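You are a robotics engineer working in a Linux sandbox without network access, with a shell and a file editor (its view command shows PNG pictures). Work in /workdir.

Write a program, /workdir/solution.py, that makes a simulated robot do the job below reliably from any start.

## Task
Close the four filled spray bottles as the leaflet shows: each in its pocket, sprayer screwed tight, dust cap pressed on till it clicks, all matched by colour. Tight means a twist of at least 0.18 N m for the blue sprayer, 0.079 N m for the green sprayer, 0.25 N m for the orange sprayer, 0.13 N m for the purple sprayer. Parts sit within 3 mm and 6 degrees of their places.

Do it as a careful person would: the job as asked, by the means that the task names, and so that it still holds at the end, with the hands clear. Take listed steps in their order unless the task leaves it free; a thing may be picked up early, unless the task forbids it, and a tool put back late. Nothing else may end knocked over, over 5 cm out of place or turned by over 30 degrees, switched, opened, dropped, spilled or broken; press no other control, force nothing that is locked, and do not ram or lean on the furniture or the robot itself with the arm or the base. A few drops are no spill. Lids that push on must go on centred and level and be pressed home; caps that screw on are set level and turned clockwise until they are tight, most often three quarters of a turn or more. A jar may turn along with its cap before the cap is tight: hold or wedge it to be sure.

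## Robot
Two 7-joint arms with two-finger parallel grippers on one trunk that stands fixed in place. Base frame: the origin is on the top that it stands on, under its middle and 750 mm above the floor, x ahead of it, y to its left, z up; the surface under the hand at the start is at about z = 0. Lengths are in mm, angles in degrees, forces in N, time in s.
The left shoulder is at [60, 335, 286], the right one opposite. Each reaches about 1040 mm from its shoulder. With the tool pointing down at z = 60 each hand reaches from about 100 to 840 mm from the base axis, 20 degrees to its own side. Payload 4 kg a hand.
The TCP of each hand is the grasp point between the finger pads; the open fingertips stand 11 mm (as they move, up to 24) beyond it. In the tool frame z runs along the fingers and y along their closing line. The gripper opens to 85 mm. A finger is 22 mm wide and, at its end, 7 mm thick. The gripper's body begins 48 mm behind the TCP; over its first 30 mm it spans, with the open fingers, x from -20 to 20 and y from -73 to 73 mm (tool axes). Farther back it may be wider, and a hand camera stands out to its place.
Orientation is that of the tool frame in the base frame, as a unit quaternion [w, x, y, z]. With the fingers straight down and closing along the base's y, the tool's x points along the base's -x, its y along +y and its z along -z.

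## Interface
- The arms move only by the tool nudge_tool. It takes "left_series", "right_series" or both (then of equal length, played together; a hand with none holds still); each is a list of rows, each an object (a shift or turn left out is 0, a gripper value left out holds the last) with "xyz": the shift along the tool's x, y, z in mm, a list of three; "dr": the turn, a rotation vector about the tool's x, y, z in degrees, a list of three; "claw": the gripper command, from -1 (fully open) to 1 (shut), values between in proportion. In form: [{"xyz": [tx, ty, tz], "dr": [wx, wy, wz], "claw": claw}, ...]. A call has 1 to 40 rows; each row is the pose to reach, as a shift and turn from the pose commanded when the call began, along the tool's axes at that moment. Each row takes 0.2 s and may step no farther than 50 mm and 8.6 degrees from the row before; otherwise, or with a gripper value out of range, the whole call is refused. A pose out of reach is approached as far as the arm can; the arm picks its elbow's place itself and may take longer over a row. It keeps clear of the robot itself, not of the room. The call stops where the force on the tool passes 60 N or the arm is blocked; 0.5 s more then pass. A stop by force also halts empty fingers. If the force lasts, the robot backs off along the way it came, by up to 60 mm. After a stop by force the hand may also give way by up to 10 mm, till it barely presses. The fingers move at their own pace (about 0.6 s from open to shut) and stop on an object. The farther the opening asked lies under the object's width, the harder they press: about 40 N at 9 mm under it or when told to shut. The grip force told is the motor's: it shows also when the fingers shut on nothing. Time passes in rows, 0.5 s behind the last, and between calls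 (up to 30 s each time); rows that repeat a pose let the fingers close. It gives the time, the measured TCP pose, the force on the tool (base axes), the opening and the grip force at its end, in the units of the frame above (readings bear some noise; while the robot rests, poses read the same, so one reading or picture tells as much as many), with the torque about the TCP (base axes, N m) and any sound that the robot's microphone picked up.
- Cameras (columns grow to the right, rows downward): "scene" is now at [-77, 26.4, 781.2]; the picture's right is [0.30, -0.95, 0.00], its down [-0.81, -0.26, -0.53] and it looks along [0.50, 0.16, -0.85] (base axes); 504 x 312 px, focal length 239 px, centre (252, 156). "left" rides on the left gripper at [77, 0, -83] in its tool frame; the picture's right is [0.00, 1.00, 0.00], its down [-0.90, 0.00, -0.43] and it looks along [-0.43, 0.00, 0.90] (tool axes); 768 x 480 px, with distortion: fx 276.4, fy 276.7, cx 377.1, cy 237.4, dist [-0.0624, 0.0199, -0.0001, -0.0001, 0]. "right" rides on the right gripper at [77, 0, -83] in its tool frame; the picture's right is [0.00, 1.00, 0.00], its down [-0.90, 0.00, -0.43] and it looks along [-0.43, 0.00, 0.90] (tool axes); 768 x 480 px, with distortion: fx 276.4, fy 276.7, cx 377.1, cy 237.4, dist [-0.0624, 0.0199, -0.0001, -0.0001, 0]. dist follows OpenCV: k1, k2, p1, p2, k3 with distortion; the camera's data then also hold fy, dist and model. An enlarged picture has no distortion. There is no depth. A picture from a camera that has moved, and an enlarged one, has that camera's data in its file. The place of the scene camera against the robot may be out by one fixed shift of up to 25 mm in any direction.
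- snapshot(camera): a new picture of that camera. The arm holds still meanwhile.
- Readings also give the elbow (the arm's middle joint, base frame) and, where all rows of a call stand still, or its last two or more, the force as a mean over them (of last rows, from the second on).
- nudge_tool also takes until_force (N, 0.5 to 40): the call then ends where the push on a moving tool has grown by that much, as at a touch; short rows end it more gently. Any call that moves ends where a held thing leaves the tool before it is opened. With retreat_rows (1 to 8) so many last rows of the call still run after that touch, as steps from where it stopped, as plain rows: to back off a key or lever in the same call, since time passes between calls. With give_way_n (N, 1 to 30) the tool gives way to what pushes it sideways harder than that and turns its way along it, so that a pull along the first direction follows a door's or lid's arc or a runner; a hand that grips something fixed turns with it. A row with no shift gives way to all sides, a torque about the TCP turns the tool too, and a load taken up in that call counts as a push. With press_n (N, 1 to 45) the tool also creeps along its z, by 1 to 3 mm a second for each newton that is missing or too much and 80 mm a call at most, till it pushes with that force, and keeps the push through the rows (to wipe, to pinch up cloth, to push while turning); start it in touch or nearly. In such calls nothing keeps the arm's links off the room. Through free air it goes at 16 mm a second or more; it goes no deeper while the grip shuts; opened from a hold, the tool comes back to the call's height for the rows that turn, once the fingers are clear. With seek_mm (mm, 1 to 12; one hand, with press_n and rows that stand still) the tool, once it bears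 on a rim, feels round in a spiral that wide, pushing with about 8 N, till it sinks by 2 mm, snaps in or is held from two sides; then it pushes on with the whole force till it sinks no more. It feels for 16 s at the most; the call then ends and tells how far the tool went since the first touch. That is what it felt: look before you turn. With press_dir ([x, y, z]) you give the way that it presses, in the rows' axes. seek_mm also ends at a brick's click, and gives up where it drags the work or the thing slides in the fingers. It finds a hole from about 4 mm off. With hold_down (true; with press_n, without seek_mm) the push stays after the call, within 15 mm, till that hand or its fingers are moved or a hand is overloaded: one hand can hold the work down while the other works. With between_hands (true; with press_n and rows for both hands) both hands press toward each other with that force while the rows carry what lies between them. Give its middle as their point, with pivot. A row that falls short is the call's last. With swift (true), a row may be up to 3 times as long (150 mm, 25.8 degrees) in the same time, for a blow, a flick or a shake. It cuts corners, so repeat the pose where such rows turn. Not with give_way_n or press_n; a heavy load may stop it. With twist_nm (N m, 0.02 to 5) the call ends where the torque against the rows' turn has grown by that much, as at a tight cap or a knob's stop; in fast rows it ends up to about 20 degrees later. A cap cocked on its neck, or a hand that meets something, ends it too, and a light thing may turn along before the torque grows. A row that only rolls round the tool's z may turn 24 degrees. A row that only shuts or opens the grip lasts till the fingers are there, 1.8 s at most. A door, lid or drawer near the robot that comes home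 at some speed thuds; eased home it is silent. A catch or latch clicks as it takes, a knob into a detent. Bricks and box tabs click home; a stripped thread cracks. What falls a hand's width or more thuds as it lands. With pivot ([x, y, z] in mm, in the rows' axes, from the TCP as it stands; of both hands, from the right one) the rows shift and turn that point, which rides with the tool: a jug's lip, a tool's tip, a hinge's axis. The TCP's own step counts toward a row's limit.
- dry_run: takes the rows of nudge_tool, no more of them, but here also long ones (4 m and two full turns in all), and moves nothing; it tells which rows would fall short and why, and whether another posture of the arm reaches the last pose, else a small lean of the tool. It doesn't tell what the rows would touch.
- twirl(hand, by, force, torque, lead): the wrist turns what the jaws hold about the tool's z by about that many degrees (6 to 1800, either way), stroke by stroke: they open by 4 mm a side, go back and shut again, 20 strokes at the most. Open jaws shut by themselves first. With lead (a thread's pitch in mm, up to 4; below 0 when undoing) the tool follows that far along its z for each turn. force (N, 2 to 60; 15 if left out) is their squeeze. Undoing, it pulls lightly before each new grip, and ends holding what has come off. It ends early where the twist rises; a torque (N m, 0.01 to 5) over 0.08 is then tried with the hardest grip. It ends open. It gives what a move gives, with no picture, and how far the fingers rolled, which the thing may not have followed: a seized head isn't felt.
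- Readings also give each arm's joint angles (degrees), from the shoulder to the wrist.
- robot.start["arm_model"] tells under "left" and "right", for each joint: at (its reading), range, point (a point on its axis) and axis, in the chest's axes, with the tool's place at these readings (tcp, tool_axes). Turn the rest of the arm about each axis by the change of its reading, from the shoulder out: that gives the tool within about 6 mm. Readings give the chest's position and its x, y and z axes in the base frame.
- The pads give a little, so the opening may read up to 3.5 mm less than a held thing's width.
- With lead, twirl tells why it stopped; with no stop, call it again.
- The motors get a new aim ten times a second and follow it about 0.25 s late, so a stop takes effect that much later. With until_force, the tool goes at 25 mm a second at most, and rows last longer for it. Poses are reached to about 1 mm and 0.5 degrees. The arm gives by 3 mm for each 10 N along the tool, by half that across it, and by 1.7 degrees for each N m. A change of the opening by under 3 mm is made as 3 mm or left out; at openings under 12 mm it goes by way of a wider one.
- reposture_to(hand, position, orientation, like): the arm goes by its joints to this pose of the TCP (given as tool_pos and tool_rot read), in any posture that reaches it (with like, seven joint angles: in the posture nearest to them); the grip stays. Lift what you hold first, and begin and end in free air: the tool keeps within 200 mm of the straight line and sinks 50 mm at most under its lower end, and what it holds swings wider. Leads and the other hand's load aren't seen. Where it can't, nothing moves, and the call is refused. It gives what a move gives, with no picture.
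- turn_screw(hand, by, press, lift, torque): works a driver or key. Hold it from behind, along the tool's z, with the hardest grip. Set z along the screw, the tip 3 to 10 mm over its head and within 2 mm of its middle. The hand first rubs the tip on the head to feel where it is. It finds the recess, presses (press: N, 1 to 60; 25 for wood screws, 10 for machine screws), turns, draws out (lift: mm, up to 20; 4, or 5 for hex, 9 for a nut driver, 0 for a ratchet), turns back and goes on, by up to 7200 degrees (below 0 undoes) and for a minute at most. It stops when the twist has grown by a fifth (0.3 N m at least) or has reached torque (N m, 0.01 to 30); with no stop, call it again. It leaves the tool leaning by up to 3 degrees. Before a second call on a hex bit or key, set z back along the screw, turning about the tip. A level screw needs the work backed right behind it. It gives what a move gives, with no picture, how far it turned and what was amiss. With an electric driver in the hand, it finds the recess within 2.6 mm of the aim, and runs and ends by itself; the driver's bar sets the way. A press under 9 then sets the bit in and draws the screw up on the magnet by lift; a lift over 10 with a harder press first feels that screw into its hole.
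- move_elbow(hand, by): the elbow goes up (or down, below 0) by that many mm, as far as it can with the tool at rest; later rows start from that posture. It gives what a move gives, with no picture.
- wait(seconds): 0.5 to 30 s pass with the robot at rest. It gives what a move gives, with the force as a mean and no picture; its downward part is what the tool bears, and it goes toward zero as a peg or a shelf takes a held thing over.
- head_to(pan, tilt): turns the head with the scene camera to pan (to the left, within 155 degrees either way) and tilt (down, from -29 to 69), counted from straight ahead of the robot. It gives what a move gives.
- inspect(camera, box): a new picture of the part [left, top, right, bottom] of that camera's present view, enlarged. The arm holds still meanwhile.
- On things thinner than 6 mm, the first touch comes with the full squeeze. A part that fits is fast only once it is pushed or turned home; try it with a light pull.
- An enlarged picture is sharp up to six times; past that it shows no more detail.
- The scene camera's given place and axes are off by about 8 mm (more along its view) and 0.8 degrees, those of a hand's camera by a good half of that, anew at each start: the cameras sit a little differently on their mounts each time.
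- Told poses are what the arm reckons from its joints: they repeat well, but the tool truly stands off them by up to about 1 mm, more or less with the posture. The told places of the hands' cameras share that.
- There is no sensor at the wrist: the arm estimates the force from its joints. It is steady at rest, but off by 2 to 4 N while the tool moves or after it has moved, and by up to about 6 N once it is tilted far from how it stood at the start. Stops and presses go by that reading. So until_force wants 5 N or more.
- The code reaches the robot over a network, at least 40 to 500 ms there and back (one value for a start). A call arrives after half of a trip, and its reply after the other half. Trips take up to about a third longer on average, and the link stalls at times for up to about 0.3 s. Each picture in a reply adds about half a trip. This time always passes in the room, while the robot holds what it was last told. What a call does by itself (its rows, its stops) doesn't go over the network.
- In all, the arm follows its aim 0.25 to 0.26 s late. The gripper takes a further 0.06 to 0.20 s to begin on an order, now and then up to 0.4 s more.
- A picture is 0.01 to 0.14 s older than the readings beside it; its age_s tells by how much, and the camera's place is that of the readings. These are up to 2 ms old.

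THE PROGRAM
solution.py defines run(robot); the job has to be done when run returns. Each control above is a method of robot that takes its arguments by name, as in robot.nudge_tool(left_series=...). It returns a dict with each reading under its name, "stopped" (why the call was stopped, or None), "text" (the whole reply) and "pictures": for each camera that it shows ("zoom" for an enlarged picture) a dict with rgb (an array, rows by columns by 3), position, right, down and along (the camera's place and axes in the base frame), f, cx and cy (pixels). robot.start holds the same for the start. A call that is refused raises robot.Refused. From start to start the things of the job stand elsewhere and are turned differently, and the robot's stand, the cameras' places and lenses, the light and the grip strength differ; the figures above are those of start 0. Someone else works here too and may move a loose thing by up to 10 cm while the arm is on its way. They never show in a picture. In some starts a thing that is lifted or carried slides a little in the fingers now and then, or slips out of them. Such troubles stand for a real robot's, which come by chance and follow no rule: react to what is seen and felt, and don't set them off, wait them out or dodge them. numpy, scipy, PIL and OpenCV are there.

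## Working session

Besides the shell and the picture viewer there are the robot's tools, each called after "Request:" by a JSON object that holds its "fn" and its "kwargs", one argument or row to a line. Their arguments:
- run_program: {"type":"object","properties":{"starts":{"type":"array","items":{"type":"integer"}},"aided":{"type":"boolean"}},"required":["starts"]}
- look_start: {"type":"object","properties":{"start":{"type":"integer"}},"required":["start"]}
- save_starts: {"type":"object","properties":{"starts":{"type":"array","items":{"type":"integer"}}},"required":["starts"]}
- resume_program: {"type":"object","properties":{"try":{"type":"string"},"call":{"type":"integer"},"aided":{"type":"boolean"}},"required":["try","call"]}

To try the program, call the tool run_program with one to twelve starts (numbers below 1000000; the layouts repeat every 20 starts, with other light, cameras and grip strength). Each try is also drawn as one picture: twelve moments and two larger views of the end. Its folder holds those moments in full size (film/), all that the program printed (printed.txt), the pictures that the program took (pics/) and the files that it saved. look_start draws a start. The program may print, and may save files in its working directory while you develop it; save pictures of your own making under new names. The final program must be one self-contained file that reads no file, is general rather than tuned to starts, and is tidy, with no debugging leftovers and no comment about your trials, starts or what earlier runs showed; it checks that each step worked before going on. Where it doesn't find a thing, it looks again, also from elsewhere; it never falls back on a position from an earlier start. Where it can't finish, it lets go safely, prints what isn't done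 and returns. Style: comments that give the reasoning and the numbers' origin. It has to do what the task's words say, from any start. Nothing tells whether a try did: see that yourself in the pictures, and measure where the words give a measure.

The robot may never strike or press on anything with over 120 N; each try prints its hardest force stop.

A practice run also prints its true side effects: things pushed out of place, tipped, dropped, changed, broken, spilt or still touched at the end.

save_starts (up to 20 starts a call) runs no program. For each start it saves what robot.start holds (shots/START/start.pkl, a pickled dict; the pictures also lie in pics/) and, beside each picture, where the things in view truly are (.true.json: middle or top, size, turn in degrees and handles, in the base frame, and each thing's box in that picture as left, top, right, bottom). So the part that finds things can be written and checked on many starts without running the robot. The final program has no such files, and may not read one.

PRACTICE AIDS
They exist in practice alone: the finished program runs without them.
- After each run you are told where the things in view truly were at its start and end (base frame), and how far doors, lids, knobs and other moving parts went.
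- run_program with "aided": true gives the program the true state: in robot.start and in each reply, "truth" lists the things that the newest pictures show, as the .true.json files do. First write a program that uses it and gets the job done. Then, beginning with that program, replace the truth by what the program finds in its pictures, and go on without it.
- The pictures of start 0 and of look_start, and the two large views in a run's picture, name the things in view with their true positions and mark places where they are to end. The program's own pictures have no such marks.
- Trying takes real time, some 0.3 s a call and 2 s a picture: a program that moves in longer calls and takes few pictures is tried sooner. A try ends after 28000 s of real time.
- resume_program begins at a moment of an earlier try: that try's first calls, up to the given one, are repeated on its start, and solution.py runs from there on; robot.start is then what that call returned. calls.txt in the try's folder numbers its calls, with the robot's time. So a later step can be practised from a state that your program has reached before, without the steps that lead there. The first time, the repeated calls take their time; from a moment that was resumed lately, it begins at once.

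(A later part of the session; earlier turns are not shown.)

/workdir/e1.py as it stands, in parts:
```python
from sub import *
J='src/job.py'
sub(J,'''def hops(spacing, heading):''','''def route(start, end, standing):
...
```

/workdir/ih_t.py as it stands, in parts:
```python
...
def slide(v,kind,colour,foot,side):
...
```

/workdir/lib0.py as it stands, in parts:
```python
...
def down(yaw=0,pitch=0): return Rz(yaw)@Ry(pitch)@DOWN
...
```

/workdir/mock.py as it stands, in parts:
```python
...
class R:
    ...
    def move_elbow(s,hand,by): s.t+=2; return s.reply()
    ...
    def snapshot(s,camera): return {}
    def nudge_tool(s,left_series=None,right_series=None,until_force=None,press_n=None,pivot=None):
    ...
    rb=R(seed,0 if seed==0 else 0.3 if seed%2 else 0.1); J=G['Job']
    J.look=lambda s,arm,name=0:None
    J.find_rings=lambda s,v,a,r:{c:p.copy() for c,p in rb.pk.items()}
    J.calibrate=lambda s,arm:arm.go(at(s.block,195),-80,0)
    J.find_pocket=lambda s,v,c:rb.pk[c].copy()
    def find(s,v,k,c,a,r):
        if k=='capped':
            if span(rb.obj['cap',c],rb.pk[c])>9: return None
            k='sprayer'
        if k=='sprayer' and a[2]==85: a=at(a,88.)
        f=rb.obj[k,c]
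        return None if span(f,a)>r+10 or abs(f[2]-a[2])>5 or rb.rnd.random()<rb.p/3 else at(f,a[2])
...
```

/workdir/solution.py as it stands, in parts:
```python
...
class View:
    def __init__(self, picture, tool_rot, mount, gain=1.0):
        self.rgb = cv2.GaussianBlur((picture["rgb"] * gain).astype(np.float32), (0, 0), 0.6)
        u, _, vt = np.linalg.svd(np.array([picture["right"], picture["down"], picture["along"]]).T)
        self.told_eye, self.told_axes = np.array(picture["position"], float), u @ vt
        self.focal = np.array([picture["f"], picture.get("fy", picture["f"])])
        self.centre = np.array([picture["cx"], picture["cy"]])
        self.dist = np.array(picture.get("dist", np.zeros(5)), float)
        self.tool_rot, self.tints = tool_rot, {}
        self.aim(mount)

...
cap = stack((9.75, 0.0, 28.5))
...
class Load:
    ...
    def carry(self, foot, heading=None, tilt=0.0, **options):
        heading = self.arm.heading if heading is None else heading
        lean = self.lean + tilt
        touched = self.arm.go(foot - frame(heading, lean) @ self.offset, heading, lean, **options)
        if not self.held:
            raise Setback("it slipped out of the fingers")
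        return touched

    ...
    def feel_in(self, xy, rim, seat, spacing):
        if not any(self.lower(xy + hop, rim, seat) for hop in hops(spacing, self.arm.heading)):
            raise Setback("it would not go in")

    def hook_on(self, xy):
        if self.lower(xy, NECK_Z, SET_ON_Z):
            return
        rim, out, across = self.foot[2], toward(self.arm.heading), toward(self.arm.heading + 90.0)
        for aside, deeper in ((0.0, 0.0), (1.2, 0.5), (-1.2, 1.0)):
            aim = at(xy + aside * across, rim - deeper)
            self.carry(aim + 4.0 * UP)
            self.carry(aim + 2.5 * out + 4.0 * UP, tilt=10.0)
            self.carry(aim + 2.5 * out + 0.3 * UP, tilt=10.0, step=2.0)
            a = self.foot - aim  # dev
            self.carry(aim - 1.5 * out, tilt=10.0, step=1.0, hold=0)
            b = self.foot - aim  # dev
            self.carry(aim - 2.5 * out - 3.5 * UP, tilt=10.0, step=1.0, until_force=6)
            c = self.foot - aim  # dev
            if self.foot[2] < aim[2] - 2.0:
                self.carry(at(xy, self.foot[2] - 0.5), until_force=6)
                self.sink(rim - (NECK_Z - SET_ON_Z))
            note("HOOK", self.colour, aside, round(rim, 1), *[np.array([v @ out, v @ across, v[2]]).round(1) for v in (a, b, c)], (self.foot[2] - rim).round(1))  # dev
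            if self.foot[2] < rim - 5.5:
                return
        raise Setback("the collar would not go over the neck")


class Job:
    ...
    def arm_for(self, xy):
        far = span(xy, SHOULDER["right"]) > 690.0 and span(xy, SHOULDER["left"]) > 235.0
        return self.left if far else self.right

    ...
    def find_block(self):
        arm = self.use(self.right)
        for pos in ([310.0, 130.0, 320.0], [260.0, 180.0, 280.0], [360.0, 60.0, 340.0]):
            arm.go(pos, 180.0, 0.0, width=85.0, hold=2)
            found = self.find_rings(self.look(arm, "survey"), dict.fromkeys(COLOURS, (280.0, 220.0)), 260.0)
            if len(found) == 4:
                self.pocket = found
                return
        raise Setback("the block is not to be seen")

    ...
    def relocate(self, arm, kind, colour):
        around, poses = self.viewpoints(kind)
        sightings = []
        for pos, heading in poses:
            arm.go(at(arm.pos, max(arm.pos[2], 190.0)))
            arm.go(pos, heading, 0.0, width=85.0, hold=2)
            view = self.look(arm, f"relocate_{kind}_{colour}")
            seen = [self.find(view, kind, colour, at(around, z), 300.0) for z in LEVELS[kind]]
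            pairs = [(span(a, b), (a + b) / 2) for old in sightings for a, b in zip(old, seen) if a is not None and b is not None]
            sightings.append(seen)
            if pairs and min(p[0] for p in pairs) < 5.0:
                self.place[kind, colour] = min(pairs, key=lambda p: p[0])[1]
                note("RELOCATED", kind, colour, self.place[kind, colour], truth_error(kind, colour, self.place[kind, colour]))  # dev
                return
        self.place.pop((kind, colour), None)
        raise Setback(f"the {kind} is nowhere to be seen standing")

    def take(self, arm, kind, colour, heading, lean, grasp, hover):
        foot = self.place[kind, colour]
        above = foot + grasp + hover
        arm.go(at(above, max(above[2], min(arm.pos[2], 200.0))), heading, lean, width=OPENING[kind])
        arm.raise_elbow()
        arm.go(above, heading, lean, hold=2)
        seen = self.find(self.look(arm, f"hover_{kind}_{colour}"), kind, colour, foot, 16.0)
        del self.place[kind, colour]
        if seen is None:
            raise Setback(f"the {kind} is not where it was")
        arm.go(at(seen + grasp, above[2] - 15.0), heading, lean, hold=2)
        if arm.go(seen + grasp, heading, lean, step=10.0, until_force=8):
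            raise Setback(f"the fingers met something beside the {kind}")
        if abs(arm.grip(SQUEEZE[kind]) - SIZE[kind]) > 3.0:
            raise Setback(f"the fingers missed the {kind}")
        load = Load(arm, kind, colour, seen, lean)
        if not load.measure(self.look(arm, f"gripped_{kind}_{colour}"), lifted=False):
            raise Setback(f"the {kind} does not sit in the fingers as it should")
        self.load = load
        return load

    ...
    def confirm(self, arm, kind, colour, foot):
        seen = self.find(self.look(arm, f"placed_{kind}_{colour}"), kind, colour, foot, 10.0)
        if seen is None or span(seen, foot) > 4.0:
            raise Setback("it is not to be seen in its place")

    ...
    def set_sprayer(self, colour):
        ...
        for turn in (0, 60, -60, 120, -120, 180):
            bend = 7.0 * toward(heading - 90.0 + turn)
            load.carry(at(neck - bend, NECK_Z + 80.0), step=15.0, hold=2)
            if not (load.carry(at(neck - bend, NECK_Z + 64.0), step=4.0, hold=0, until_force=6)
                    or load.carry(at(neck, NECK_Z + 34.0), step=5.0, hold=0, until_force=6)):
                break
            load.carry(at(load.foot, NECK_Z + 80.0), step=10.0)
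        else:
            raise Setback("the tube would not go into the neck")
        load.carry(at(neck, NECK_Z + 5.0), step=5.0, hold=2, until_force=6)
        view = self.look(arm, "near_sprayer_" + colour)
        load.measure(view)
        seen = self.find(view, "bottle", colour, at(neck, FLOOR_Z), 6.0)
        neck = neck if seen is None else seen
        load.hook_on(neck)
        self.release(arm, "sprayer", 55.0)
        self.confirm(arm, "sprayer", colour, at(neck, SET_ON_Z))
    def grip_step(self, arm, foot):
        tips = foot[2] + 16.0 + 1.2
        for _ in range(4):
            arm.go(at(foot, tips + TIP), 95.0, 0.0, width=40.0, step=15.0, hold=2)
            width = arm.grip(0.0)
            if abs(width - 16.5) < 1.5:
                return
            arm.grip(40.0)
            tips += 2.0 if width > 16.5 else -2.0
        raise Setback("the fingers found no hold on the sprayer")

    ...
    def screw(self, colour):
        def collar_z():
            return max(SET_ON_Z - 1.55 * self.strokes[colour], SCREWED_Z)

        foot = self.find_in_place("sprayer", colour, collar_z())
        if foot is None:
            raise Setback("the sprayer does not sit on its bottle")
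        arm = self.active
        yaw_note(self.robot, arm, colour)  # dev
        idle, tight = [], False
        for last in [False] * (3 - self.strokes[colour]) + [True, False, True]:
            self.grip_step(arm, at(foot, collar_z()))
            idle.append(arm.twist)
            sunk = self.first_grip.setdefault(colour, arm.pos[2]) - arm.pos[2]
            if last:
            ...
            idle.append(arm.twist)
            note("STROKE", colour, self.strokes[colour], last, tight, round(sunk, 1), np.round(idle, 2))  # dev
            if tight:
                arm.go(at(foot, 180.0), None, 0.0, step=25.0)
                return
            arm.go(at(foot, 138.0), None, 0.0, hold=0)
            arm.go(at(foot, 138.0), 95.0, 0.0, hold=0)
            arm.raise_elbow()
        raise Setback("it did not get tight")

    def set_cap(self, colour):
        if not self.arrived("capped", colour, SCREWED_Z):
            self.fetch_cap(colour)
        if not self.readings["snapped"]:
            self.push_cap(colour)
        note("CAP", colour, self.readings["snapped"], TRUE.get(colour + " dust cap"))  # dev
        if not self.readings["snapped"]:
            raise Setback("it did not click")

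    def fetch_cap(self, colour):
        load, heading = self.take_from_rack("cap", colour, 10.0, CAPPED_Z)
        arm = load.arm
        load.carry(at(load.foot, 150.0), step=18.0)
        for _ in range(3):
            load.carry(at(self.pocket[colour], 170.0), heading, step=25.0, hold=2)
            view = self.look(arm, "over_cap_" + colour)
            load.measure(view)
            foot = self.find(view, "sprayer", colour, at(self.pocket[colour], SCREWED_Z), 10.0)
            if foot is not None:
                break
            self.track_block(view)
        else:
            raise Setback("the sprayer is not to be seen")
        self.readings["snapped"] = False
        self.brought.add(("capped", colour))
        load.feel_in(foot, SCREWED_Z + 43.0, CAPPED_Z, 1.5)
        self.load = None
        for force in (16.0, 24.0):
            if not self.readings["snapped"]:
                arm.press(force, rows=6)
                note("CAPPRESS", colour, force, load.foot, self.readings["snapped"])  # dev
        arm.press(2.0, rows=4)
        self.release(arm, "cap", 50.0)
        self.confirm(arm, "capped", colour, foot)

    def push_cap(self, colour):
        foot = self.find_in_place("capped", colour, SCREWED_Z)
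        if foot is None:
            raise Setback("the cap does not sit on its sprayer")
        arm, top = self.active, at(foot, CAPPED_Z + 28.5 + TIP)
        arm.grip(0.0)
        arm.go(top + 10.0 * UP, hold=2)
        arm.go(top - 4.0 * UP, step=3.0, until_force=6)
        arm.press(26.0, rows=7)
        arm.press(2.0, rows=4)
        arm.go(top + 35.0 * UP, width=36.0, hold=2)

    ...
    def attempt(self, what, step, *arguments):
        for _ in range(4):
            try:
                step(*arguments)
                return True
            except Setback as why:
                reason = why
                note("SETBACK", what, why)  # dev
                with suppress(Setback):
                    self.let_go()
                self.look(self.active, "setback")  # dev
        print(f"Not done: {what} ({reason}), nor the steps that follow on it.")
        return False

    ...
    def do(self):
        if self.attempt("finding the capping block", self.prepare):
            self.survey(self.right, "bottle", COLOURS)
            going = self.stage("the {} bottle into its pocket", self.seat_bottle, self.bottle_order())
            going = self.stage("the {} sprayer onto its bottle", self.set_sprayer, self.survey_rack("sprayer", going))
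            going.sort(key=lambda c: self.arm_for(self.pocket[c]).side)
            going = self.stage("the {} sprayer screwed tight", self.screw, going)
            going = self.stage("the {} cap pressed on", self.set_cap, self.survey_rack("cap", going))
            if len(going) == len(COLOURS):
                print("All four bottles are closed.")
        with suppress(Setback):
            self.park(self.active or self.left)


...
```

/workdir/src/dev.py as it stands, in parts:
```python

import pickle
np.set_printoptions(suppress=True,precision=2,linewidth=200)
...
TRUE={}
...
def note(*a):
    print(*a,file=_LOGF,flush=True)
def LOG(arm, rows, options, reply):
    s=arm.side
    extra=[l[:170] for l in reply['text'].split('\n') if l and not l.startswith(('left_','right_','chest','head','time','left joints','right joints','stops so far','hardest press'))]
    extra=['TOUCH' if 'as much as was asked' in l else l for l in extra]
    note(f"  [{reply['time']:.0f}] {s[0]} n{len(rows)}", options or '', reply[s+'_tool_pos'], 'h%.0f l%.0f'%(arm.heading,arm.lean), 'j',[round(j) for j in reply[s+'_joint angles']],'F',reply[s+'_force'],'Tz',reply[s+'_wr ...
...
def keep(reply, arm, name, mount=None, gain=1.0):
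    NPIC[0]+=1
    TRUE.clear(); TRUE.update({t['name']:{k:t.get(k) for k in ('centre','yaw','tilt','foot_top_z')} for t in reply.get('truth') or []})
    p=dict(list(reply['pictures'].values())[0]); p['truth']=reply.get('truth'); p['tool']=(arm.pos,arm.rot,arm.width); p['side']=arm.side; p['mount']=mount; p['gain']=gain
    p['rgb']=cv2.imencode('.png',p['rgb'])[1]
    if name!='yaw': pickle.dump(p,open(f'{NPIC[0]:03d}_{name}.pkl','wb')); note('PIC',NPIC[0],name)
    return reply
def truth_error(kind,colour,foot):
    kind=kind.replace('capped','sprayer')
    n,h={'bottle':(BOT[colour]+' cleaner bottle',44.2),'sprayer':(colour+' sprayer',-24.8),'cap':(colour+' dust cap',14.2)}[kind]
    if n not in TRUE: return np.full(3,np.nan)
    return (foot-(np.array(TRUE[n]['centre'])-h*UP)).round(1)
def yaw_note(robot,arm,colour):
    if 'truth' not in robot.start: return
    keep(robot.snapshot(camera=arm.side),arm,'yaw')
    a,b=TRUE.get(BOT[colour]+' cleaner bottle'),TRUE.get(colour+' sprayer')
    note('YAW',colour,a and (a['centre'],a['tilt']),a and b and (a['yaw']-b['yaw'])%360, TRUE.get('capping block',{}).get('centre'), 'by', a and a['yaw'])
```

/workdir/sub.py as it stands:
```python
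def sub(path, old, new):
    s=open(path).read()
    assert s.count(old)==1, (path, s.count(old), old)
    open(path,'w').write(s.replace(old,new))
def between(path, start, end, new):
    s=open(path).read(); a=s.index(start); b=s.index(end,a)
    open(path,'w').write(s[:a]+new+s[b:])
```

View /workdir/runs/026_start98/film.png

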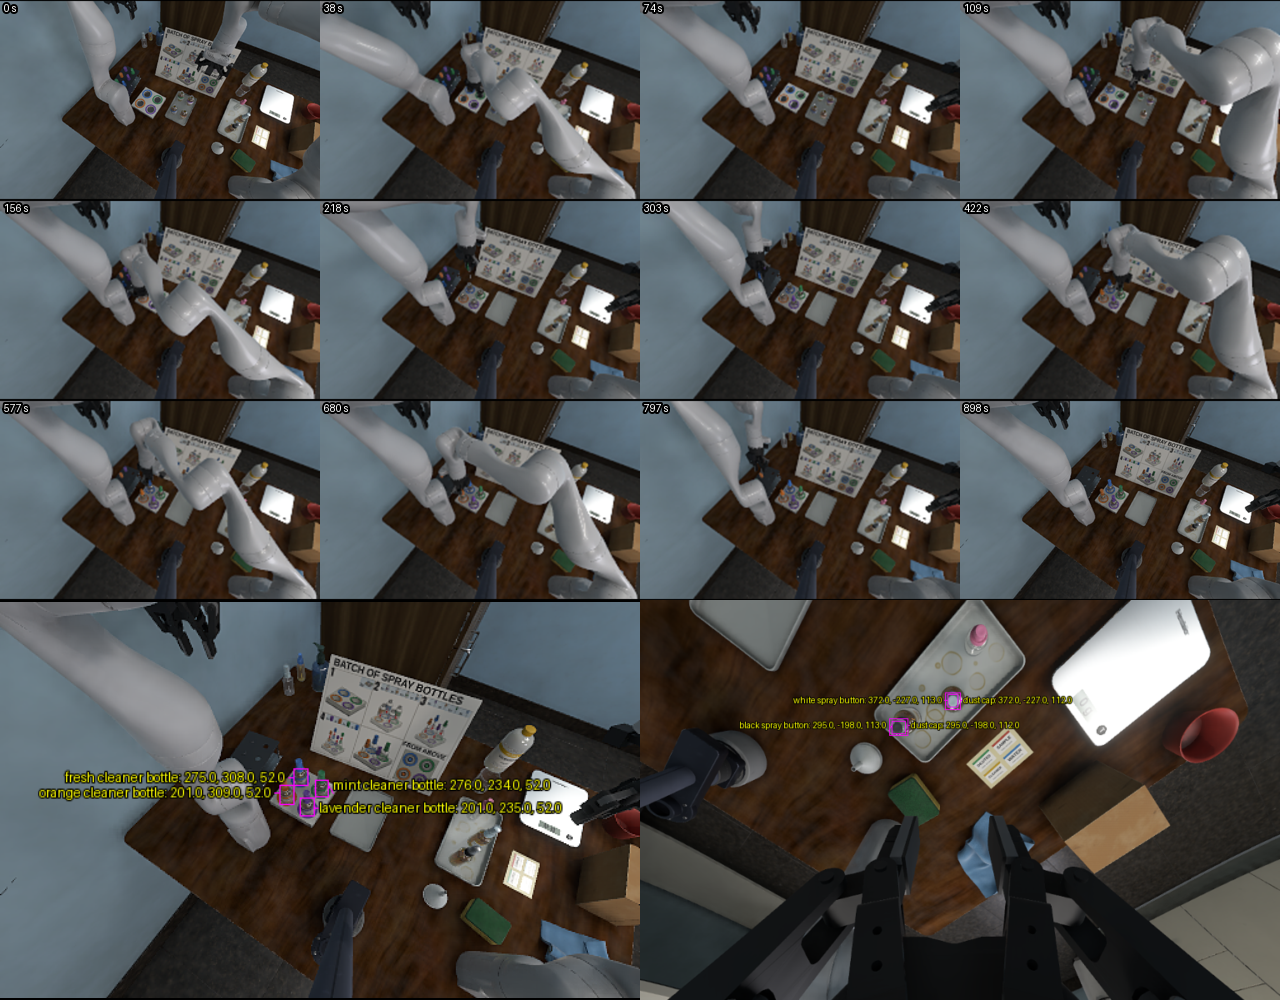

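```bash
cd /workdir && cp -r src old/src_027 && cat > src/motion.py <<'E'
"""Close four spray bottles: each into its pocket, its sprayer screwed tight, its dust cap clicked on.

The leaflet's order is kept: the bottles, then the sprayers, then the caps. Parts are found by
laying the outline of their shape over the pictures of the hand cameras, and are measured again
in the fingers before they go in. Each step is checked by sight, touch or sound; after a setback
the hand puts back what it holds, looks again and starts that step anew.

Units are mm, degrees, N and N m, in the base frame. A part's "foot" is the middle of its lower
face (for a sprayer, that of its collar). Sizes of the parts are measured off the parts; those of
the arms and hands come from the robot's data.
"""
from contextlib import suppress
from itertools import permutations

import cv2
import numpy as np
from scipy.ndimage import map_coordinates
from scipy.optimize import least_squares
from scipy.spatial.transform import Rotation

# ------------------------------------------------------------------------------------ geometry

UP = np.array([0.0, 0.0, 1.0])


def wrap(angle):
    return (angle + 180.0) % 360.0 - 180.0


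def bearing(v):
    return float(np.degrees(np.arctan2(v[1], v[0])))


def toward(angle):
    return np.array([np.cos(np.radians(angle)), np.sin(np.radians(angle)), 0.0])


def at(xy, z):
    return np.array([xy[0], xy[1], z], float)


def span(a, b):
    """The level distance between two points."""
    return float(np.linalg.norm(np.asarray(a)[:2] - np.asarray(b)[:2]))


def gap(point, a, b):
    """The level distance of a point from the stretch between a and b."""
    way = (b - a)[:2]
    return span(point, a + (b - a) * np.clip((point - a)[:2] @ way / max(way @ way, 1e-6), 0.0, 1.0))


def grid(reach, pitch):
    """Level offsets that fill a square."""
    return np.mgrid[-reach:reach + 1:pitch, -reach:reach + 1:pitch, :1].reshape(3, -1).T.astype(float)


def frame(heading, lean=0.0, bank=0.0):
    """Axes of a tool that points down: camera toward `heading`, wrist leaned that way, one finger banked lower."""
    return Rotation.from_euler("ZYX", [heading, lean, 180.0 + bank], degrees=True).as_matrix()


def angles(rot):
    """The heading, lean and bank of tool axes."""
    return wrap(Rotation.from_matrix(rot).as_euler("ZYX", degrees=True) - (0.0, 0.0, 180.0))


def tipping(lean):
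    """The turn that tips the vertical toward the level vector `lean`, by its length in degrees."""
    return Rotation.from_rotvec(np.cross(UP, lean), degrees=True).as_matrix()


# ---------------------------------------------------------------------------------------- arms

SHOULDER = {"left": np.array([60.0, 335.0, 286.0]), "right": np.array([60.0, -335.0, 286.0])}
WRIST = 310.0  # from the wrist joint to the TCP
FOLDED = 243.0  # from the shoulder to the wrist joint with the elbow fully bent
TIP = 23.5  # from the TCP to the tips of nearly shut fingers
TOUCH = 6.0  # a push that stands out from the 2 to 4 N by which the force reading drifts


class Setback(Exception):
    """A step went wrong; the message says how."""


def claw(width):
    """The gripper command for an opening; 85 mm is fully open."""
    return float(np.clip(1.0 - 2.0 * width / 85.0, -1.0, 1.0))


class Arm:
    """Moves one arm to poses in the base frame. Both arms share the latest readings."""

    def __init__(self, robot, side, readings):
        self.robot, self.side, self.readings = robot, side, readings

    def read(self, name):
        return np.array(self.readings[f"{self.side}_{name}"], float)

    @property
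    def pos(self):
        return self.read("tool_pos")

    @property
    def rot(self):
        return Rotation.from_quat(np.roll(self.read("tool_rot"), -1)).as_matrix()

    @property
    def width(self):
        return float(self.read("grip_width"))

    @property
    def twist(self):
        """The torque against a clockwise turn of the tool."""
        return float(-self.read("wrist_torque") @ self.rot[:, 2])

    @property
    def lean(self):
        return float(angles(self.rot)[1])

    @property
    def heading(self):
        """Unwrapped by the last joint, so that no turn between two headings runs into that joint's stop."""
        roll = self.read("joint angles")[6] * (1 if self.side == "right" else -1)
        near = bearing(self.pos - SHOULDER[self.side]) + roll
        return near + wrap(bearing(self.rot[:, 0]) - near)

    def play(self, rows, **options):
        """Run rows, and tell whether they ended at a touch that was asked for. Other stops are setbacks."""
        try:
            reply = self.robot.nudge_tool(**{f"{self.side}_series": rows}, **options)
        except self.robot.Refused as why:
            raise Setback(f"a move was refused: {why}") from why
        self.readings.update(reply)
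        LOG(self, rows, options, reply)  # dev
        self.readings["snapped"] |= "snap" in reply["text"]
        touched = "as much as was asked" in (reply["stopped"] or "")
        if reply["stopped"] and not touched:
            raise Setback(reply["stopped"])
        return touched

    def press(self, force, rows=5):
        self.play([{}] * rows, press_n=force)

    def ease_off(self):
        """A press leaves the commanded pose sunk into the work; a light one draws it back out."""
        self.press(2.0)

    def grip(self, width):
        self.play([{"claw": claw(width)}])
        return self.width

    def shift(self, by, rows=1, hold=0, **options):
        """Move by a vector in even rows, then stay for `hold` rows so that the arm catches up."""
        way = self.rot.T @ np.asarray(by, float)
        steps = list(range(1, rows + 1)) + [rows] * hold
        return self.play([{"xyz": (way * k / rows).tolist()} for k in steps], **options)

    def raise_elbow(self):
        """Left to itself the elbow drifts sideways, toward the wall or the trunk: bring it back on top."""
        wrist = self.pos - WRIST * self.rot[:, 2] - SHOULDER[self.side]
        aside = (self.read("elbow") - SHOULDER[self.side]) @ toward(bearing(wrist) + 90.0)
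        if abs(aside) > 70.0:
            with suppress(self.robot.Refused):
                self.readings.update(self.robot.move_elbow(hand=self.side, by=100))

    def go(self, pos, heading=None, lean=None, bank=0.0, width=None, step=40.0, hold=1, **options):
        """Go straight to a pose, `step` mm a row; a heading or lean left out is kept. Tells of a touch."""
        pos = np.asarray(pos, float)
        goal = np.array([self.heading if heading is None else heading, self.lean if lean is None else lean, bank])
        while True:
            far = np.linalg.norm(pos - self.pos) > 40.0 or abs(goal[0] - self.heading) > 30.0
            if far and self.side == "left":
                self.raise_elbow()
            p0, r0, a0 = self.pos, self.rot, np.array([self.heading, *angles(self.rot)[1:]])
            way, turn = np.linalg.norm(pos - p0), np.hypot(*(goal - a0)[:2]) + abs(bank - a0[2])
            # A row may turn 8.6 degrees and a call may have 40 rows. Long turns go in pieces as well, and
            # so do moves with the left upper arm swung toward the wall, to tend the elbow in between.
            n = max(1, int(np.ceil(way / step)), int(np.ceil(turn / 7.5)))
            near_wall = self.side == "left" and self.read("joint angles")[0] < -25.0
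            pieces = max(n / 36.0, turn / 100.0, way / 70.0 * near_wall)
            count = int(np.ceil(n / np.ceil(pieces)))
            rows = []
            for k in range(1, count + 1):
                dr = Rotation.from_matrix(r0.T @ frame(*(a0 + (goal - a0) * k / n))).as_rotvec(degrees=True)
                rows.append({"xyz": (r0.T @ (pos - p0) * k / n).tolist(), "dr": dr.tolist()})
                if width is not None:
                    rows[-1]["claw"] = claw(width)
            touched = self.play(rows + rows[-1:] * (hold if count == n else 1), **options)
            if count == n or touched:
                return touched
E
cat > src/vision.py <<'E'


# -------------------------------------------------------------------------------------- seeing

HUE = {"blue": 217.0, "green": 146.0, "orange": 26.0, "purple": 262.0}  # of the paint, on the colour wheel
COLOURS = tuple(HUE)


class View:
    """A hand camera's picture. `mount` corrects the camera's told pose, `gain` its colour cast."""

    def __init__(self, picture, tool_rot, mount, gain):
        self.rgb = cv2.GaussianBlur((picture["rgb"] * gain).astype(np.float32), (0, 0), 0.6)
        # The told axes are rounded: take the nearest true rotation.
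        u, _, vt = np.linalg.svd(np.array([picture["right"], picture["down"], picture["along"]]).T)
        self.told_eye, self.told_axes = np.array(picture["position"], float), u @ vt
        self.focal = np.array([picture["f"], picture.get("fy", picture["f"])])
        self.centre = np.array([picture["cx"], picture["cy"]])
        self.dist = np.array(picture.get("dist", np.zeros(5)), float)
        self.tool_rot, self.tints = tool_rot, {}
        self.aim(mount)

    def aim(self, mount):
        """Apply a shift and a rotation vector, both in the tool's axes, to the told pose."""
        self.eye = self.told_eye + self.tool_rot @ mount[:3]
        self.axes = Rotation.from_rotvec(self.tool_rot @ mount[3:], degrees=True).as_matrix() @ self.told_axes

    def project(self, points):
        """Pixels of points, with OpenCV's model of distortion."""
        q = (points - self.eye) @ self.axes
        x = np.clip(q[..., :2] / np.maximum(q[..., 2:], 1e-3), -3.0, 3.0)
        k1, k2, p1, p2, k3 = self.dist
        r2 = (x * x).sum(-1, keepdims=True)
        skew = np.array([p2, p1])
        x = x * (1 + r2 * (k1 + r2 * (k2 + r2 * k3)) + 2 * (x @ skew)[..., None]) + r2 * skew
        return x * self.focal + self.centre

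    def tint(self, colour):
        """How strongly each pixel shows a colour. It fades out 34 degrees off the hue, as blue and
        purple lie only 45 apart."""
        if colour not in self.tints:
            r, g, b = np.moveaxis(self.rgb, -1, 0)
            chroma = ((r - (g + b) / 2) + 0.866j * (g - b)) * np.exp(-1j * np.radians(HUE[colour]))
            self.tints[colour] = np.maximum(chroma.real - 1.5 * np.abs(chroma.imag), 0).astype(np.float32)
        return self.tints[colour]

    def sample(self, colour, uv):
        return map_coordinates(self.tint(colour), [uv[..., 1], uv[..., 0]], order=1, cval=np.nan)


# A shape is a function of the eye's place relative to the foot. It gives the coloured outline seen
# from there: for each point its place, the way along the edge and a step out of the colour.

ROUND = np.radians(np.arange(0.0, 360.0, 10.0))


def spokes(turns):
    return np.stack([np.cos(turns), np.sin(turns), 0 * turns], -1)


def circle(r, z, turns, out, up=0.0):
    s = spokes(turns)
    return np.stack([r * s + z * UP, np.cross(UP, s), out * s + up * UP], 1)


def flanks(r, low, high, eye, out):
    """The two lines along which the sight grazes an upright drum."""
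    graze = np.arccos(min(r / np.hypot(eye[0], eye[1]), 1.0))
    sides = spokes(np.arctan2(eye[1], eye[0]) + np.array([graze, -graze]))
    return np.array([[r * s + z * UP, UP, out * s] for s in sides for z in np.arange(low + 1.0, high, 2.0)])


def ring(eye):
    """The coloured ring round a pocket."""
    return np.vstack([circle(30.5, 0.0, ROUND, 3.0), circle(24.0, 0.0, ROUND, -3.0)])


def band(eye):
    """The near side of the coloured band on a bottle; the bottle itself is clear and shows no sure edge."""
    near = np.arctan2(eye[1], eye[0]) + np.radians(np.linspace(-66, 66, 22))
    return np.vstack([circle(19.6, 56.0, near, 0.0, 4.5), circle(19.6, 46.0, near, 0.0, -4.5)])


def stack(*drums):
    """The shape of drums on one axis, each given by its radius, bottom and top."""
    def outline(eye):
        edge = np.vstack([part for r, low, high in drums for part in
                          (circle(r, low, ROUND, 2.2), circle(r, high, ROUND, 2.2), flanks(r, low, high, eye, 2.2))])
        # Keep the points just outside of which the line of sight misses every drum.
        ray = edge[:, 0] + 0.1 * edge[:, 2] - eye
        free = np.ones(len(edge), bool)
        for r, low, high in drums:
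            ends = np.sort((np.array([low, high]) - eye[2]) / ray[:, 2:], axis=1)
            t = np.clip(-(ray[:, :2] @ eye[:2]) / (ray[:, :2] ** 2).sum(1), ends[:, 0], ends[:, 1])
            free &= np.linalg.norm(eye[:2] + t[:, None] * ray[:, :2], axis=1) > r
        return edge[free]
    return outline


def hem(r):
    """The near side of a drum's lower rim: it stays in sight between the fingers."""
    def outline(eye):
        return circle(r, 0.0, np.arctan2(eye[1], eye[0]) + np.radians(np.linspace(-60, 60, 24)), 0.0, -2.5)
    return outline


SHAPE = {
    "bottle": band,
    "sprayer": stack((11.0, 0.0, 16.0), (8.25, 16.0, 22.5), (6.65, 22.5, 41.0)),  # collar, step, button
    "cap": stack((9.75, 0.0, 28.5)),
    "capped sprayer": stack((11.0, 0.0, 16.0), (9.4, 16.0, 43.3)),
}
HEM = {"bottle": band, "sprayer": hem(11.0), "cap": hem(9.75)}
RIVAL = {"sprayer": "cap", "cap": "sprayer", "capped sprayer": "sprayer"}  # same colour, similar outline
SURE = 0.6  # the share of an outline that has to be borne out; the rest may be hidden or in shade


def trace(view, shape, foot, rot):
    """An outline's points, their pixels, the outward normals there and the step out of the colour in pixels."""
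    edge = shape((view.eye - foot) @ rot)
    point, along, outward = np.moveaxis(edge @ rot.T, 1, 0)
    uv = view.project(foot + point)
    normal = (view.project(foot + point + 0.01 * along) - uv)[:, ::-1] * (1, -1)
    normal /= np.linalg.norm(normal, axis=1, keepdims=True) + 1e-12
    margin = ((view.project(foot + point + outward) - uv) * normal).sum(1, keepdims=True)
    return edge[:, 0], uv, normal * np.sign(margin), np.maximum(np.abs(margin), 1.5)


def match(view, shape, colour, foot, shifts=np.zeros((1, 3)), rot=np.eye(3)):
    """For each shift of the foot, how well the colour lies inside the outline and not outside (1 at best).
    The contrast is relative, so that the light does not matter; the floor of 25 keeps grain from counting."""
    points, _, normal, margin = (a[::2] for a in trace(view, shape, foot, rot))
    uv = view.project(points @ rot.T + (foot + shifts)[:, None])
    inner, outer = view.sample(colour, uv - margin * normal), view.sample(colour, uv + margin * normal)
    return np.nan_to_num(np.clip((inner - outer) / np.maximum(inner, 25.0), -0.8, 0.8) / 0.8).mean(1)


def search(view, shape, colour, around, radius, count=1):
    """The best (score, foot) pairs on the level of `around`. Within a 32 mm tile one outline serves
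    all places, and tiles that show none of the colour are passed over."""
    places, corners = grid(15, 2), grid(15, 30)
    found = []
    for tile in around + 32.0 * grid(int(np.ceil((radius - 16) / 32)), 1):
        if span(tile, around) > radius + 20:
            continue
        box = view.project(tile + shape(view.eye - tile)[::5, 0] + corners[:, None]).reshape(-1, 2)
        (u0, v0), (u1, v1) = np.maximum([box.min(0), box.max(0)], 0).astype(int)
        if view.tint(colour)[v0:v1, u0:u1].max(initial=0) >= 15:
            score = match(view, shape, colour, tile, places)
            found.append((float(score.max()), tile + places[score.argmax()]))
    best = []
    for score, foot in sorted(found, key=lambda f: -f[0]):
        if len(best) < count and all(span(foot, other) > 20 for _, other in best):
            best.append((score, foot))
    return best


class Edges:
    """Where the colour ends within `reach` mm of an outline, to a fraction of a pixel."""

    def __init__(self, view, shape, colour, foot, rot=np.eye(3), reach=2.0):
        points, uv, normal, _ = trace(view, shape, foot, rot)
        self.view, self.sought = view, len(points)
        self.px_per_mm = view.focal[0] / max(1.0, (foot + rot @ points.mean(0) - view.eye) @ view.axes[:, 2])
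        # Sample across the edge in quarter pixels and take the centre of the steepest fall over two pixels.
        half = max(3.0, reach * self.px_per_mm) + 1.0
        steps = np.arange(-half, half + 0.01, 0.25)
        profile = view.sample(colour, uv[:, None] + steps[:, None] * normal[:, None])
        in_picture = np.isfinite(profile).all(1)
        fall = np.nan_to_num(profile[:, :-8]) - np.nan_to_num(profile[:, 8:])
        peak, strength = fall.argmax(1), fall.max(1)
        near_peak = np.abs(np.arange(fall.shape[1]) - peak[:, None]) <= 8
        weight = np.maximum(fall - 0.5 * strength[:, None], 0) * near_peak
        offset = (weight * steps[4:-4]).sum(1) / (weight.sum(1) + 1e-9)
        good = in_picture & (strength > 5) & (peak > 0) & (peak < fall.shape[1] - 1)
        self.points, self.uv, self.normal = points[good], (uv + offset[:, None] * normal)[good], normal[good]

    def misfit(self, foot, rot=np.eye(3)):
        """By how many pixels the outline misses each edge when the thing has this pose."""
        return ((self.view.project(foot + self.points @ rot.T) - self.uv) * self.normal).sum(1)


def settle(misfit, unknowns):
    """The small change that fits edges best. Edges off by more than a pixel's blur hardly count."""
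    return least_squares(lambda d: np.append(misfit(d), 0.1 * d), np.zeros(unknowns), loss="cauchy", f_scale=0.7).x


def refine(view, shape, colour, foot, free=np.eye(3)[:2]):
    """Fit the foot along two `free` directions. Also gives the share of the outline that lies on an edge."""
    for reach in (2.5, 1.5):
        edges = Edges(view, shape, colour, foot, reach=reach)
        if len(edges.points) < 10:
            return foot, 0.0
        foot = foot + settle(lambda d: edges.misfit(foot + d @ free), 2) @ free
    return foot, (np.abs(edges.misfit(foot)) < max(1.0, 0.6 * edges.px_per_mm)).sum() / edges.sought


def judge(view, shape, colour, foot):
    """The refined foot, and how well edges and colour bear the shape out there (1 at best)."""
    foot, share = refine(view, shape, colour, foot)
    return foot, (share + match(view, shape, colour, foot)[0]) / 2


def find_leaning(views, colour, hole):
    """The foot, lean (a level vector, in degrees) and match of a sprayer that has its tube in a hole."""
    shape, shifts, guesses = SHAPE["sprayer"], grid(12, 2), []
    for tilt in range(0, 80, 10):
        for way in np.linspace(0.0, 360.0, 1 + tilt // 2, endpoint=False):
            # As it tips, it slides out of the hole and rides up on the rim of its collar.
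            lean = tilt * toward(way)
            foot = hole + 0.35 * lean + 11.0 * np.sin(np.radians(tilt)) * UP
            score = sum(match(view, shape, colour, foot, shifts, tipping(lean)) for view in views)
            guesses.append((score.max(), np.append(foot + shifts[score.argmax()], lean[:2])))
    x = max(guesses, key=lambda guess: guess[0])[1]

    def pose(x):
        return x[:3], tipping(at(x[3:], 0.0))

    for reach in (3.0, 2.0, 1.5):
        found = [Edges(view, shape, colour, *pose(x), reach) for view in views]
        x = x + settle(lambda d: np.concatenate([edges.misfit(*pose(x + d)) for edges in found]), 5)
    foot, rot = pose(x)
    return foot, at(x[3:], 0.0), np.mean([match(view, shape, colour, foot, rot=rot) for view in views])
E
cat > src/job.py <<'E'


# ------------------------------------------------------------------------------ carrying parts

# Heights of the tray's floor, a pocket's floor, the block's top, the rack's top and a seated bottle's mouth.
TRAY_Z, FLOOR_Z, RING_Z, RACK_Z, NECK_Z = 4.0, 8.0, 30.0, 82.0, 96.5
# Heights of a sprayer's foot when set on and when screwed home, and of a cap's foot when clicked on.
SET_ON_Z, SCREWED_Z, CAPPED_Z = 88.7, 85.0, 101.5
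# The levels that a part may be left standing on.
LEVELS = {"bottle": (0.0, TRAY_Z, FLOOR_Z, RING_Z), "sprayer": (RACK_Z,), "cap": (0.0, RING_Z, RACK_Z)}
SIZE = {"bottle": 38.8, "sprayer": 22.0, "cap": 19.5}  # across, where they are gripped
# Openings to grip with: 9 mm or more under the size gives the full force; the thin cap gets less.
SQUEEZE = {"bottle": 30.0, "sprayer": 10.0, "cap": 14.0}
OPENING = {"bottle": 56.0, "sprayer": 38.0, "cap": 36.0}  # 8 mm a side, which still clears the neighbours
# Foot heights to travel at: over the bottles' mouths; with the tube over the buttons; over the buttons.
CLEAR_Z = {"bottle": NECK_Z + 15.0, "sprayer": 218.0, "cap": 150.0}
TUBE, BEND = 72.0, 7.0  # a dip tube's length, and how far its end curves across the rack's row
COLLAR, STEP = 16.0, 16.5  # the collar's height, and the width of the step on it
HOVER_Z = 195.0  # a TCP height at which the fingertips clear all parts


def route(start, end, standing):
    """The corner of the shortest level way that takes a bottle past the standing ones, or None.
    It keeps 56 mm from them: two radii, a finger and a margin."""
    def clear(corner):
        return all(min(gap(p, start, corner), gap(p, corner, end)) > 56.0 for p in standing)

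    corners = sorted((start + end) / 2 + grid(90, 15), key=lambda c: span(start, c) + span(c, end))
    return next(filter(clear, corners), None)


class Load:
    """A part in the fingers, moved by its foot. `lean` is the tool's lean at which it hangs upright."""

    def __init__(self, arm, kind, colour, foot, lean):
        self.arm, self.kind, self.colour = arm, kind, colour
        self.origin, self.heading, self.lean = foot, arm.heading, lean
        self.offset = arm.rot.T @ (foot - arm.pos) * (1, 0, 1)  # the fingers centre it along their y

    @property
    def foot(self):
        return self.arm.pos + self.arm.rot @ self.offset

    @property
    def held(self):
        return self.arm.width > SQUEEZE[self.kind] + 2.0

    def check(self):
        if not self.held:
            raise Setback("it slipped out of the fingers")

    def carry(self, foot, heading=None, tilt=0.0, **options):
        heading = self.arm.heading if heading is None else heading
        lean = self.lean + tilt
        touched = self.arm.go(foot - frame(heading, lean) @ self.offset, heading, lean, **options)
        self.check()
        return touched

    def measure(self, view, lifted=True):
        """See where it sits in the fingers, and tell whether it was seen. The fingers hide much of it,
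        so a smaller share of its hem has to do."""
        rim, foot = HEM[self.kind], self.foot
        if lifted:
            # It may have slid down. One view tells height only to some 2 mm, so less than that is ignored.
            drops = np.arange(-20.0, 3.1)[:, None] * UP
            score = sum(match(view, shape, self.colour, foot, drops) for shape in (SHAPE[self.kind], rim))
            free = np.array([self.arm.rot[:, 1], UP])
            sunk, share = refine(view, rim, self.colour, foot + drops[score.argmax()], free)
            if share > 0.4 and sunk[2] < foot[2] - 2.5:
                foot = sunk
        seen, share = refine(view, rim, self.colour, foot)
        note("INHAND", self.kind, self.colour, lifted, round(share, 2), (self.arm.rot.T @ (seen - self.foot)).round(1), "err", truth_error(self.kind, self.colour, seen))  # dev
        if share > 0.4:
            self.offset = self.arm.rot.T @ (seen - self.arm.pos)
        return share > 0.25

    def sink(self, seat):
        """Go straight down until it bears, a little past the seat at most."""
        way = self.foot[2] - seat + 4.0
        self.arm.shift(-way * UP, rows=int(way / 2.0) + 1, hold=1, until_force=TOUCH)
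        self.check()

    def lower(self, xy, rim, seat):
        """Lower it at one spot, and tell whether it went well past the rim's height toward the seat's."""
        above = at(xy, rim + 3.0)
        self.carry(above, hold=2)
        if span(self.foot, above) > 0.4:  # one move gets within about 1 mm only
            self.carry(above, hold=2)
        self.sink(seat)
        note("HOP", self.kind, self.colour, self.foot[2].round(1))  # dev
        return self.foot[2] < seat + 0.4 * (rim - seat)

    def feel_in(self, xy, rim, seat, play):
        """Try the spot, then those round it in a honeycomb as fine as the fit's play."""
        rings = ((1.0, 0.0), (1.73, 30.0), (2.0, 0.0))
        spots = [xy + play * r * toward(self.arm.heading + first + turn)
                 for r, first in rings for turn in (0, 180, 60, 240, 120, 300)]
        if not any(self.lower(spot, rim, seat) for spot in [xy] + spots):
            raise Setback("it would not go in")

    def hook_on(self, xy):
        """Get a collar over the neck. It has 0.5 mm of play, less than the arm's error. So if it lands on
        the rim, it is tipped, hooked over the neck's edge with its low side and righted there."""
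        if self.lower(xy, NECK_Z, SET_ON_Z):
            return
        rim, out, across = self.foot[2], toward(self.arm.heading), toward(self.arm.heading + 90.0)
        for aside, deeper in ((0.0, 0.0), (1.2, 0.5), (-1.2, 1.0)):
            aim = at(xy + aside * across, rim - deeper)
            self.carry(aim + 4.0 * UP)
            # Tipped by 10 degrees, the low side hangs 2 mm under the foot: it dips in outside the neck
            # and, drawn back against it, centres the collar.
            self.carry(aim + 2.5 * out + 4.0 * UP, tilt=10.0)
            self.carry(aim + 2.5 * out + 0.3 * UP, tilt=10.0, step=2.0)
            self.carry(aim - 1.5 * out, tilt=10.0, step=1.0, hold=0)
            self.carry(aim - 2.5 * out - 3.5 * UP, tilt=10.0, step=1.0, until_force=TOUCH)
            if self.foot[2] < aim[2] - 2.0:
                self.carry(at(xy, self.foot[2] - 0.5), until_force=TOUCH)
                self.sink(rim - (NECK_Z - SET_ON_Z))
            note("HOOK", self.colour, aside, round(rim, 1), (self.foot[2] - rim).round(1))  # dev
            if self.foot[2] < rim - 0.7 * (NECK_Z - SET_ON_Z):
                return
        raise Setback("the collar would not go over the neck")

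    def put_back(self):
        """Carry it to where it was taken from and set it down by touch, a tube's curved end first."""
        bend = (self.kind == "sprayer") * BEND / 2 * toward(self.heading - 90.0)
        self.carry(at(self.foot, CLEAR_Z[self.kind]), step=10.0)
        self.carry(at(self.origin - bend, CLEAR_Z[self.kind]), self.heading, step=20.0, hold=2)
        if not self.carry(self.origin - bend + 45.0 * UP, step=5.0, until_force=TOUCH):
            self.carry(self.origin - 3.0 * UP, step=4.0, until_force=TOUCH)


# ---------------------------------------------------------------------------- the bench's state

PITCH = 75.0  # between neighbouring pockets
PARK = {"left": ((230.0, 490.0, 430.0), 20.0), "right": ((330.0, -270.0, 350.0), 45.0)}  # clear of the other arm
GATE = {"left": (340.0, 400.0, 300.0), "right": (320.0, 60.0, 260.0)}  # in free air, between park and work


class Bench:
    """Knows where things are, finds them, and lends one arm at a time."""

    def __init__(self, robot):
        self.robot = robot
        self.readings = dict(robot.start, snapped=False)
        self.left, self.right = Arm(robot, "left", self.readings), Arm(robot, "right", self.readings)
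        self.mount, self.gain = dict.fromkeys(SHOULDER, np.zeros(6)), dict.fromkeys(SHOULDER, 1.0)
        self.active = None
        self.pocket = {}  # the middle of each colour's ring
        self.place = {}  # the foot of each (kind, colour) that waits to be taken
        self.row = 0.0  # the bearing of the rack's rows

    @property
    def block(self):
        return np.mean(list(self.pocket.values()), axis=0)

    def look(self):
        arm = self.active
        reply = self.robot.snapshot(camera=arm.side)
        keep(reply, arm, sys._getframe(1).f_code.co_name, self.mount[arm.side], self.gain[arm.side])  # dev
        return View(reply["pictures"][arm.side], arm.rot, self.mount[arm.side], self.gain[arm.side])

    def look_from(self, pos, heading, width=85.0):
        self.active.go(pos, heading, 0.0, width=width, hold=2)
        return self.look()

    def park(self, arm):
        pos, heading = PARK[arm.side]
        if arm.pos[2] < HOVER_Z - 5.0:
            arm.go(at(arm.pos, HOVER_Z))
        if arm is self.left:
            arm.go(GATE["left"], heading, 0.0)
            arm.raise_elbow()
        arm.go(pos, heading, 0.0, width=40.0)
        arm.raise_elbow()

    def use(self, arm):
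        """The work is too close together for two arms, so the other one parks."""
        if self.active is not arm:
            self.park(self.right if arm is self.left else self.left)
            if self.active is not None:
                arm.go(GATE[arm.side], None, 0.0)
            self.active = arm
        return arm

    def use_for(self, colour):
        """The arm that can stand upright over a pocket: the right one, unless it would be at full
        stretch there and the left one need not fold up."""
        right, left = (span(self.pocket[colour], SHOULDER[side]) for side in ("right", "left"))
        return self.use(self.left if right > 690.0 and left > 235.0 else self.right)

    def find_rings(self, view, around, radius):
        """The rings in sight. Bottles hide part of them, and the block's pattern vouches for the rest."""
        return {colour: refine(view, ring, colour, foot)[0] for colour in COLOURS
                for score, foot in search(view, ring, colour, at(around[colour], RING_Z), radius) if score > 0.45}

    def find_block(self):
        """Look down on the part of the bench that both arms reach."""
        self.use(self.right)
        for pos in ((310.0, 130.0, 320.0), (260.0, 180.0, 280.0), (360.0, 60.0, 340.0)):
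            found = self.find_rings(self.look_from(pos, 180.0), dict.fromkeys(COLOURS, (280.0, 220.0)), 260.0)
            if len(found) == len(COLOURS):
                self.pocket = found
                return
        raise Setback("the block is not to be seen")

    def calibrate(self, arm):
        """The cameras sit some 5 mm and half a degree off their told poses, too much for these fits.
        Views of the rings from two heights and opposite headings part that error from the rings' places."""
        self.use(arm)
        poses = (((0, 0), HOVER_Z, 90.0), ((70, -30), 130.0, 90.0), ((70, -30), 130.0, -80.0), ((0, 0), HOVER_Z, -80.0))
        views = [self.look_from(at(self.block[:2] + offset, z), heading) for offset, z, heading in poses]
        shots = [(k, colour, Edges(view, ring, colour, foot)) for k, view in enumerate(views)
                 for colour, foot in self.find_rings(view, self.pocket, 30.0).items()]
        if len(shots) < 10:
            raise Setback("too few of the block's rings are to be seen")

        def rings(x):
            return {colour: at(xy, RING_Z) for colour, xy in zip(COLOURS, x[6:14].reshape(4, 2))}

        def residuals(x, most):
            """x holds the mount, the rings, and each view's own error of the told tool pose. The divisors
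            are how far each term is expected to be off."""
            feet, slack = rings(x), x[14:].reshape(-1, 3)
            for view in views:
                view.aim(x[:6])
            pixels = np.concatenate([edges.misfit(feet[colour] + slack[k]) for k, colour, edges in shots])
            gaps = np.sort([span(feet[a], feet[b]) for a in COLOURS for b in COLOURS if a < b])
            square = gaps - PITCH * np.sqrt([1, 1, 1, 1, 2, 2])
            return np.concatenate([most * np.tanh(pixels / most), square / 0.1, x[:3] / 3.0, x[3:6] / 0.4, x[14:] / 0.4])

        x = np.concatenate([np.zeros(6), *(self.pocket[colour][:2] for colour in COLOURS), np.zeros(3 * len(views))])
        for most in (50.0, 1.0):  # first with all edges, then with stray ones capped at a pixel
            x = least_squares(residuals, x, args=(most,)).x
        self.mount[arm.side], self.pocket = x[:6], rings(x)
        # The block's middle is white: scaled to one light grey, it takes out the colour cast and exposure.
        patch = self.block + grid(8, 4)
        white = [view.rgb[v, u] for view in views for u, v in view.project(patch).round().astype(int)]
        self.gain[arm.side] *= 165.0 / np.median(white, axis=0)
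        note("CALIB", self.gain[arm.side], arm.side, x[:6].round(2), self.block.round(1), len(shots), x[14:].round(1), TRUE.get("capping block"))  # dev

    def track_block(self, view):
        """Move all pockets by the shift and turn that fit the rings in sight, near or up to 10 cm away."""
        found = self.find_rings(view, self.pocket, 14.0)
        if len(found) < 2:
            found = self.find_rings(view, self.pocket, 140.0)
        if len(found) < 2:
            raise Setback("the block is not to be seen")
        old, new = (np.array([complex(*feet[colour][:2]) for colour in found]) for feet in (self.pocket, found))
        turn = np.vdot(old - old.mean(), new - new.mean())
        for colour, foot in self.pocket.items():
            z = (complex(*foot[:2]) - old.mean()) * turn / abs(turn) + new.mean()
            self.pocket[colour] = at((z.real, z.imag), RING_Z)
        note("BLOCK", len(found), self.block.round(1), np.degrees(np.angle(turn)).round(1))  # dev

    def find_pocket(self, view, colour):
        """One pocket by its own ring, of which the load may hide half, or else by the whole block."""
        for _, foot in search(view, ring, colour, self.pocket[colour], 14.0):
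            foot, quality = judge(view, ring, colour, foot)
            note("RING", colour, foot.round(1), round(quality, 2), (foot - self.pocket[colour]).round(1))  # dev
            if quality > 0.35 and span(foot, self.pocket[colour]) < 5.0:
                return foot
        self.track_block(view)
        return self.pocket[colour]

    def find(self, view, kind, colour, around, radius):
        """The foot of a part that stands on the level of `around`, or None."""
        best, least, pocket = None, SURE, self.pocket[colour]
        for _, foot in search(view, SHAPE[kind], colour, around, radius, count=3):
            foot, quality = judge(view, SHAPE[kind], colour, foot)
            # Look-alikes: a piece of the ring can pass for a bottle's band, a mounted sprayer for a cap.
            sight = foot + 50.0 * UP - view.eye
            behind = view.eye + sight * (RING_Z - view.eye[2]) / sight[2]
            if kind == "bottle" and span(foot, pocket) > 8.0 and span(behind, pocket) < 45.0:
                continue
            if kind == "cap" and span(foot, pocket) < 30.0:
                continue
            if quality > least and not (kind in RIVAL and judge(view, SHAPE[RIVAL[kind]], colour, foot)[1] > quality):
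                best, least = foot, quality
        note("FIND", kind, colour, *([] if best is None else [best.round(1), round(least, 2), "err", truth_error(kind, colour, best)]))  # dev
        return best

    def viewpoints(self, kind):
        """The middle of the area to search, right of the block for the tray and left of it for the rack,
        and poses from which the hand camera takes that area in from different sides."""
        if kind == "bottle":
            around, z = at(self.block + (50.0, -190.0, 0.0), TRAY_Z), 200.0
            spots = (((0, 130), 90.0), ((-70, 110), 120.0), ((60, 90), 50.0), ((0, 0), -70.0))
        else:
            around, z = at(self.block + (20.0, 205.0, 0.0), RACK_Z), 250.0
            spots = (((50, -30), 0.0), ((20, -90), -70.0), ((90, -50), -30.0), ((60, -160), -40.0))
        return around, [(at(around[:2] + spot, z), heading) for spot, heading in spots]

    def survey(self, arm, kind, colours):
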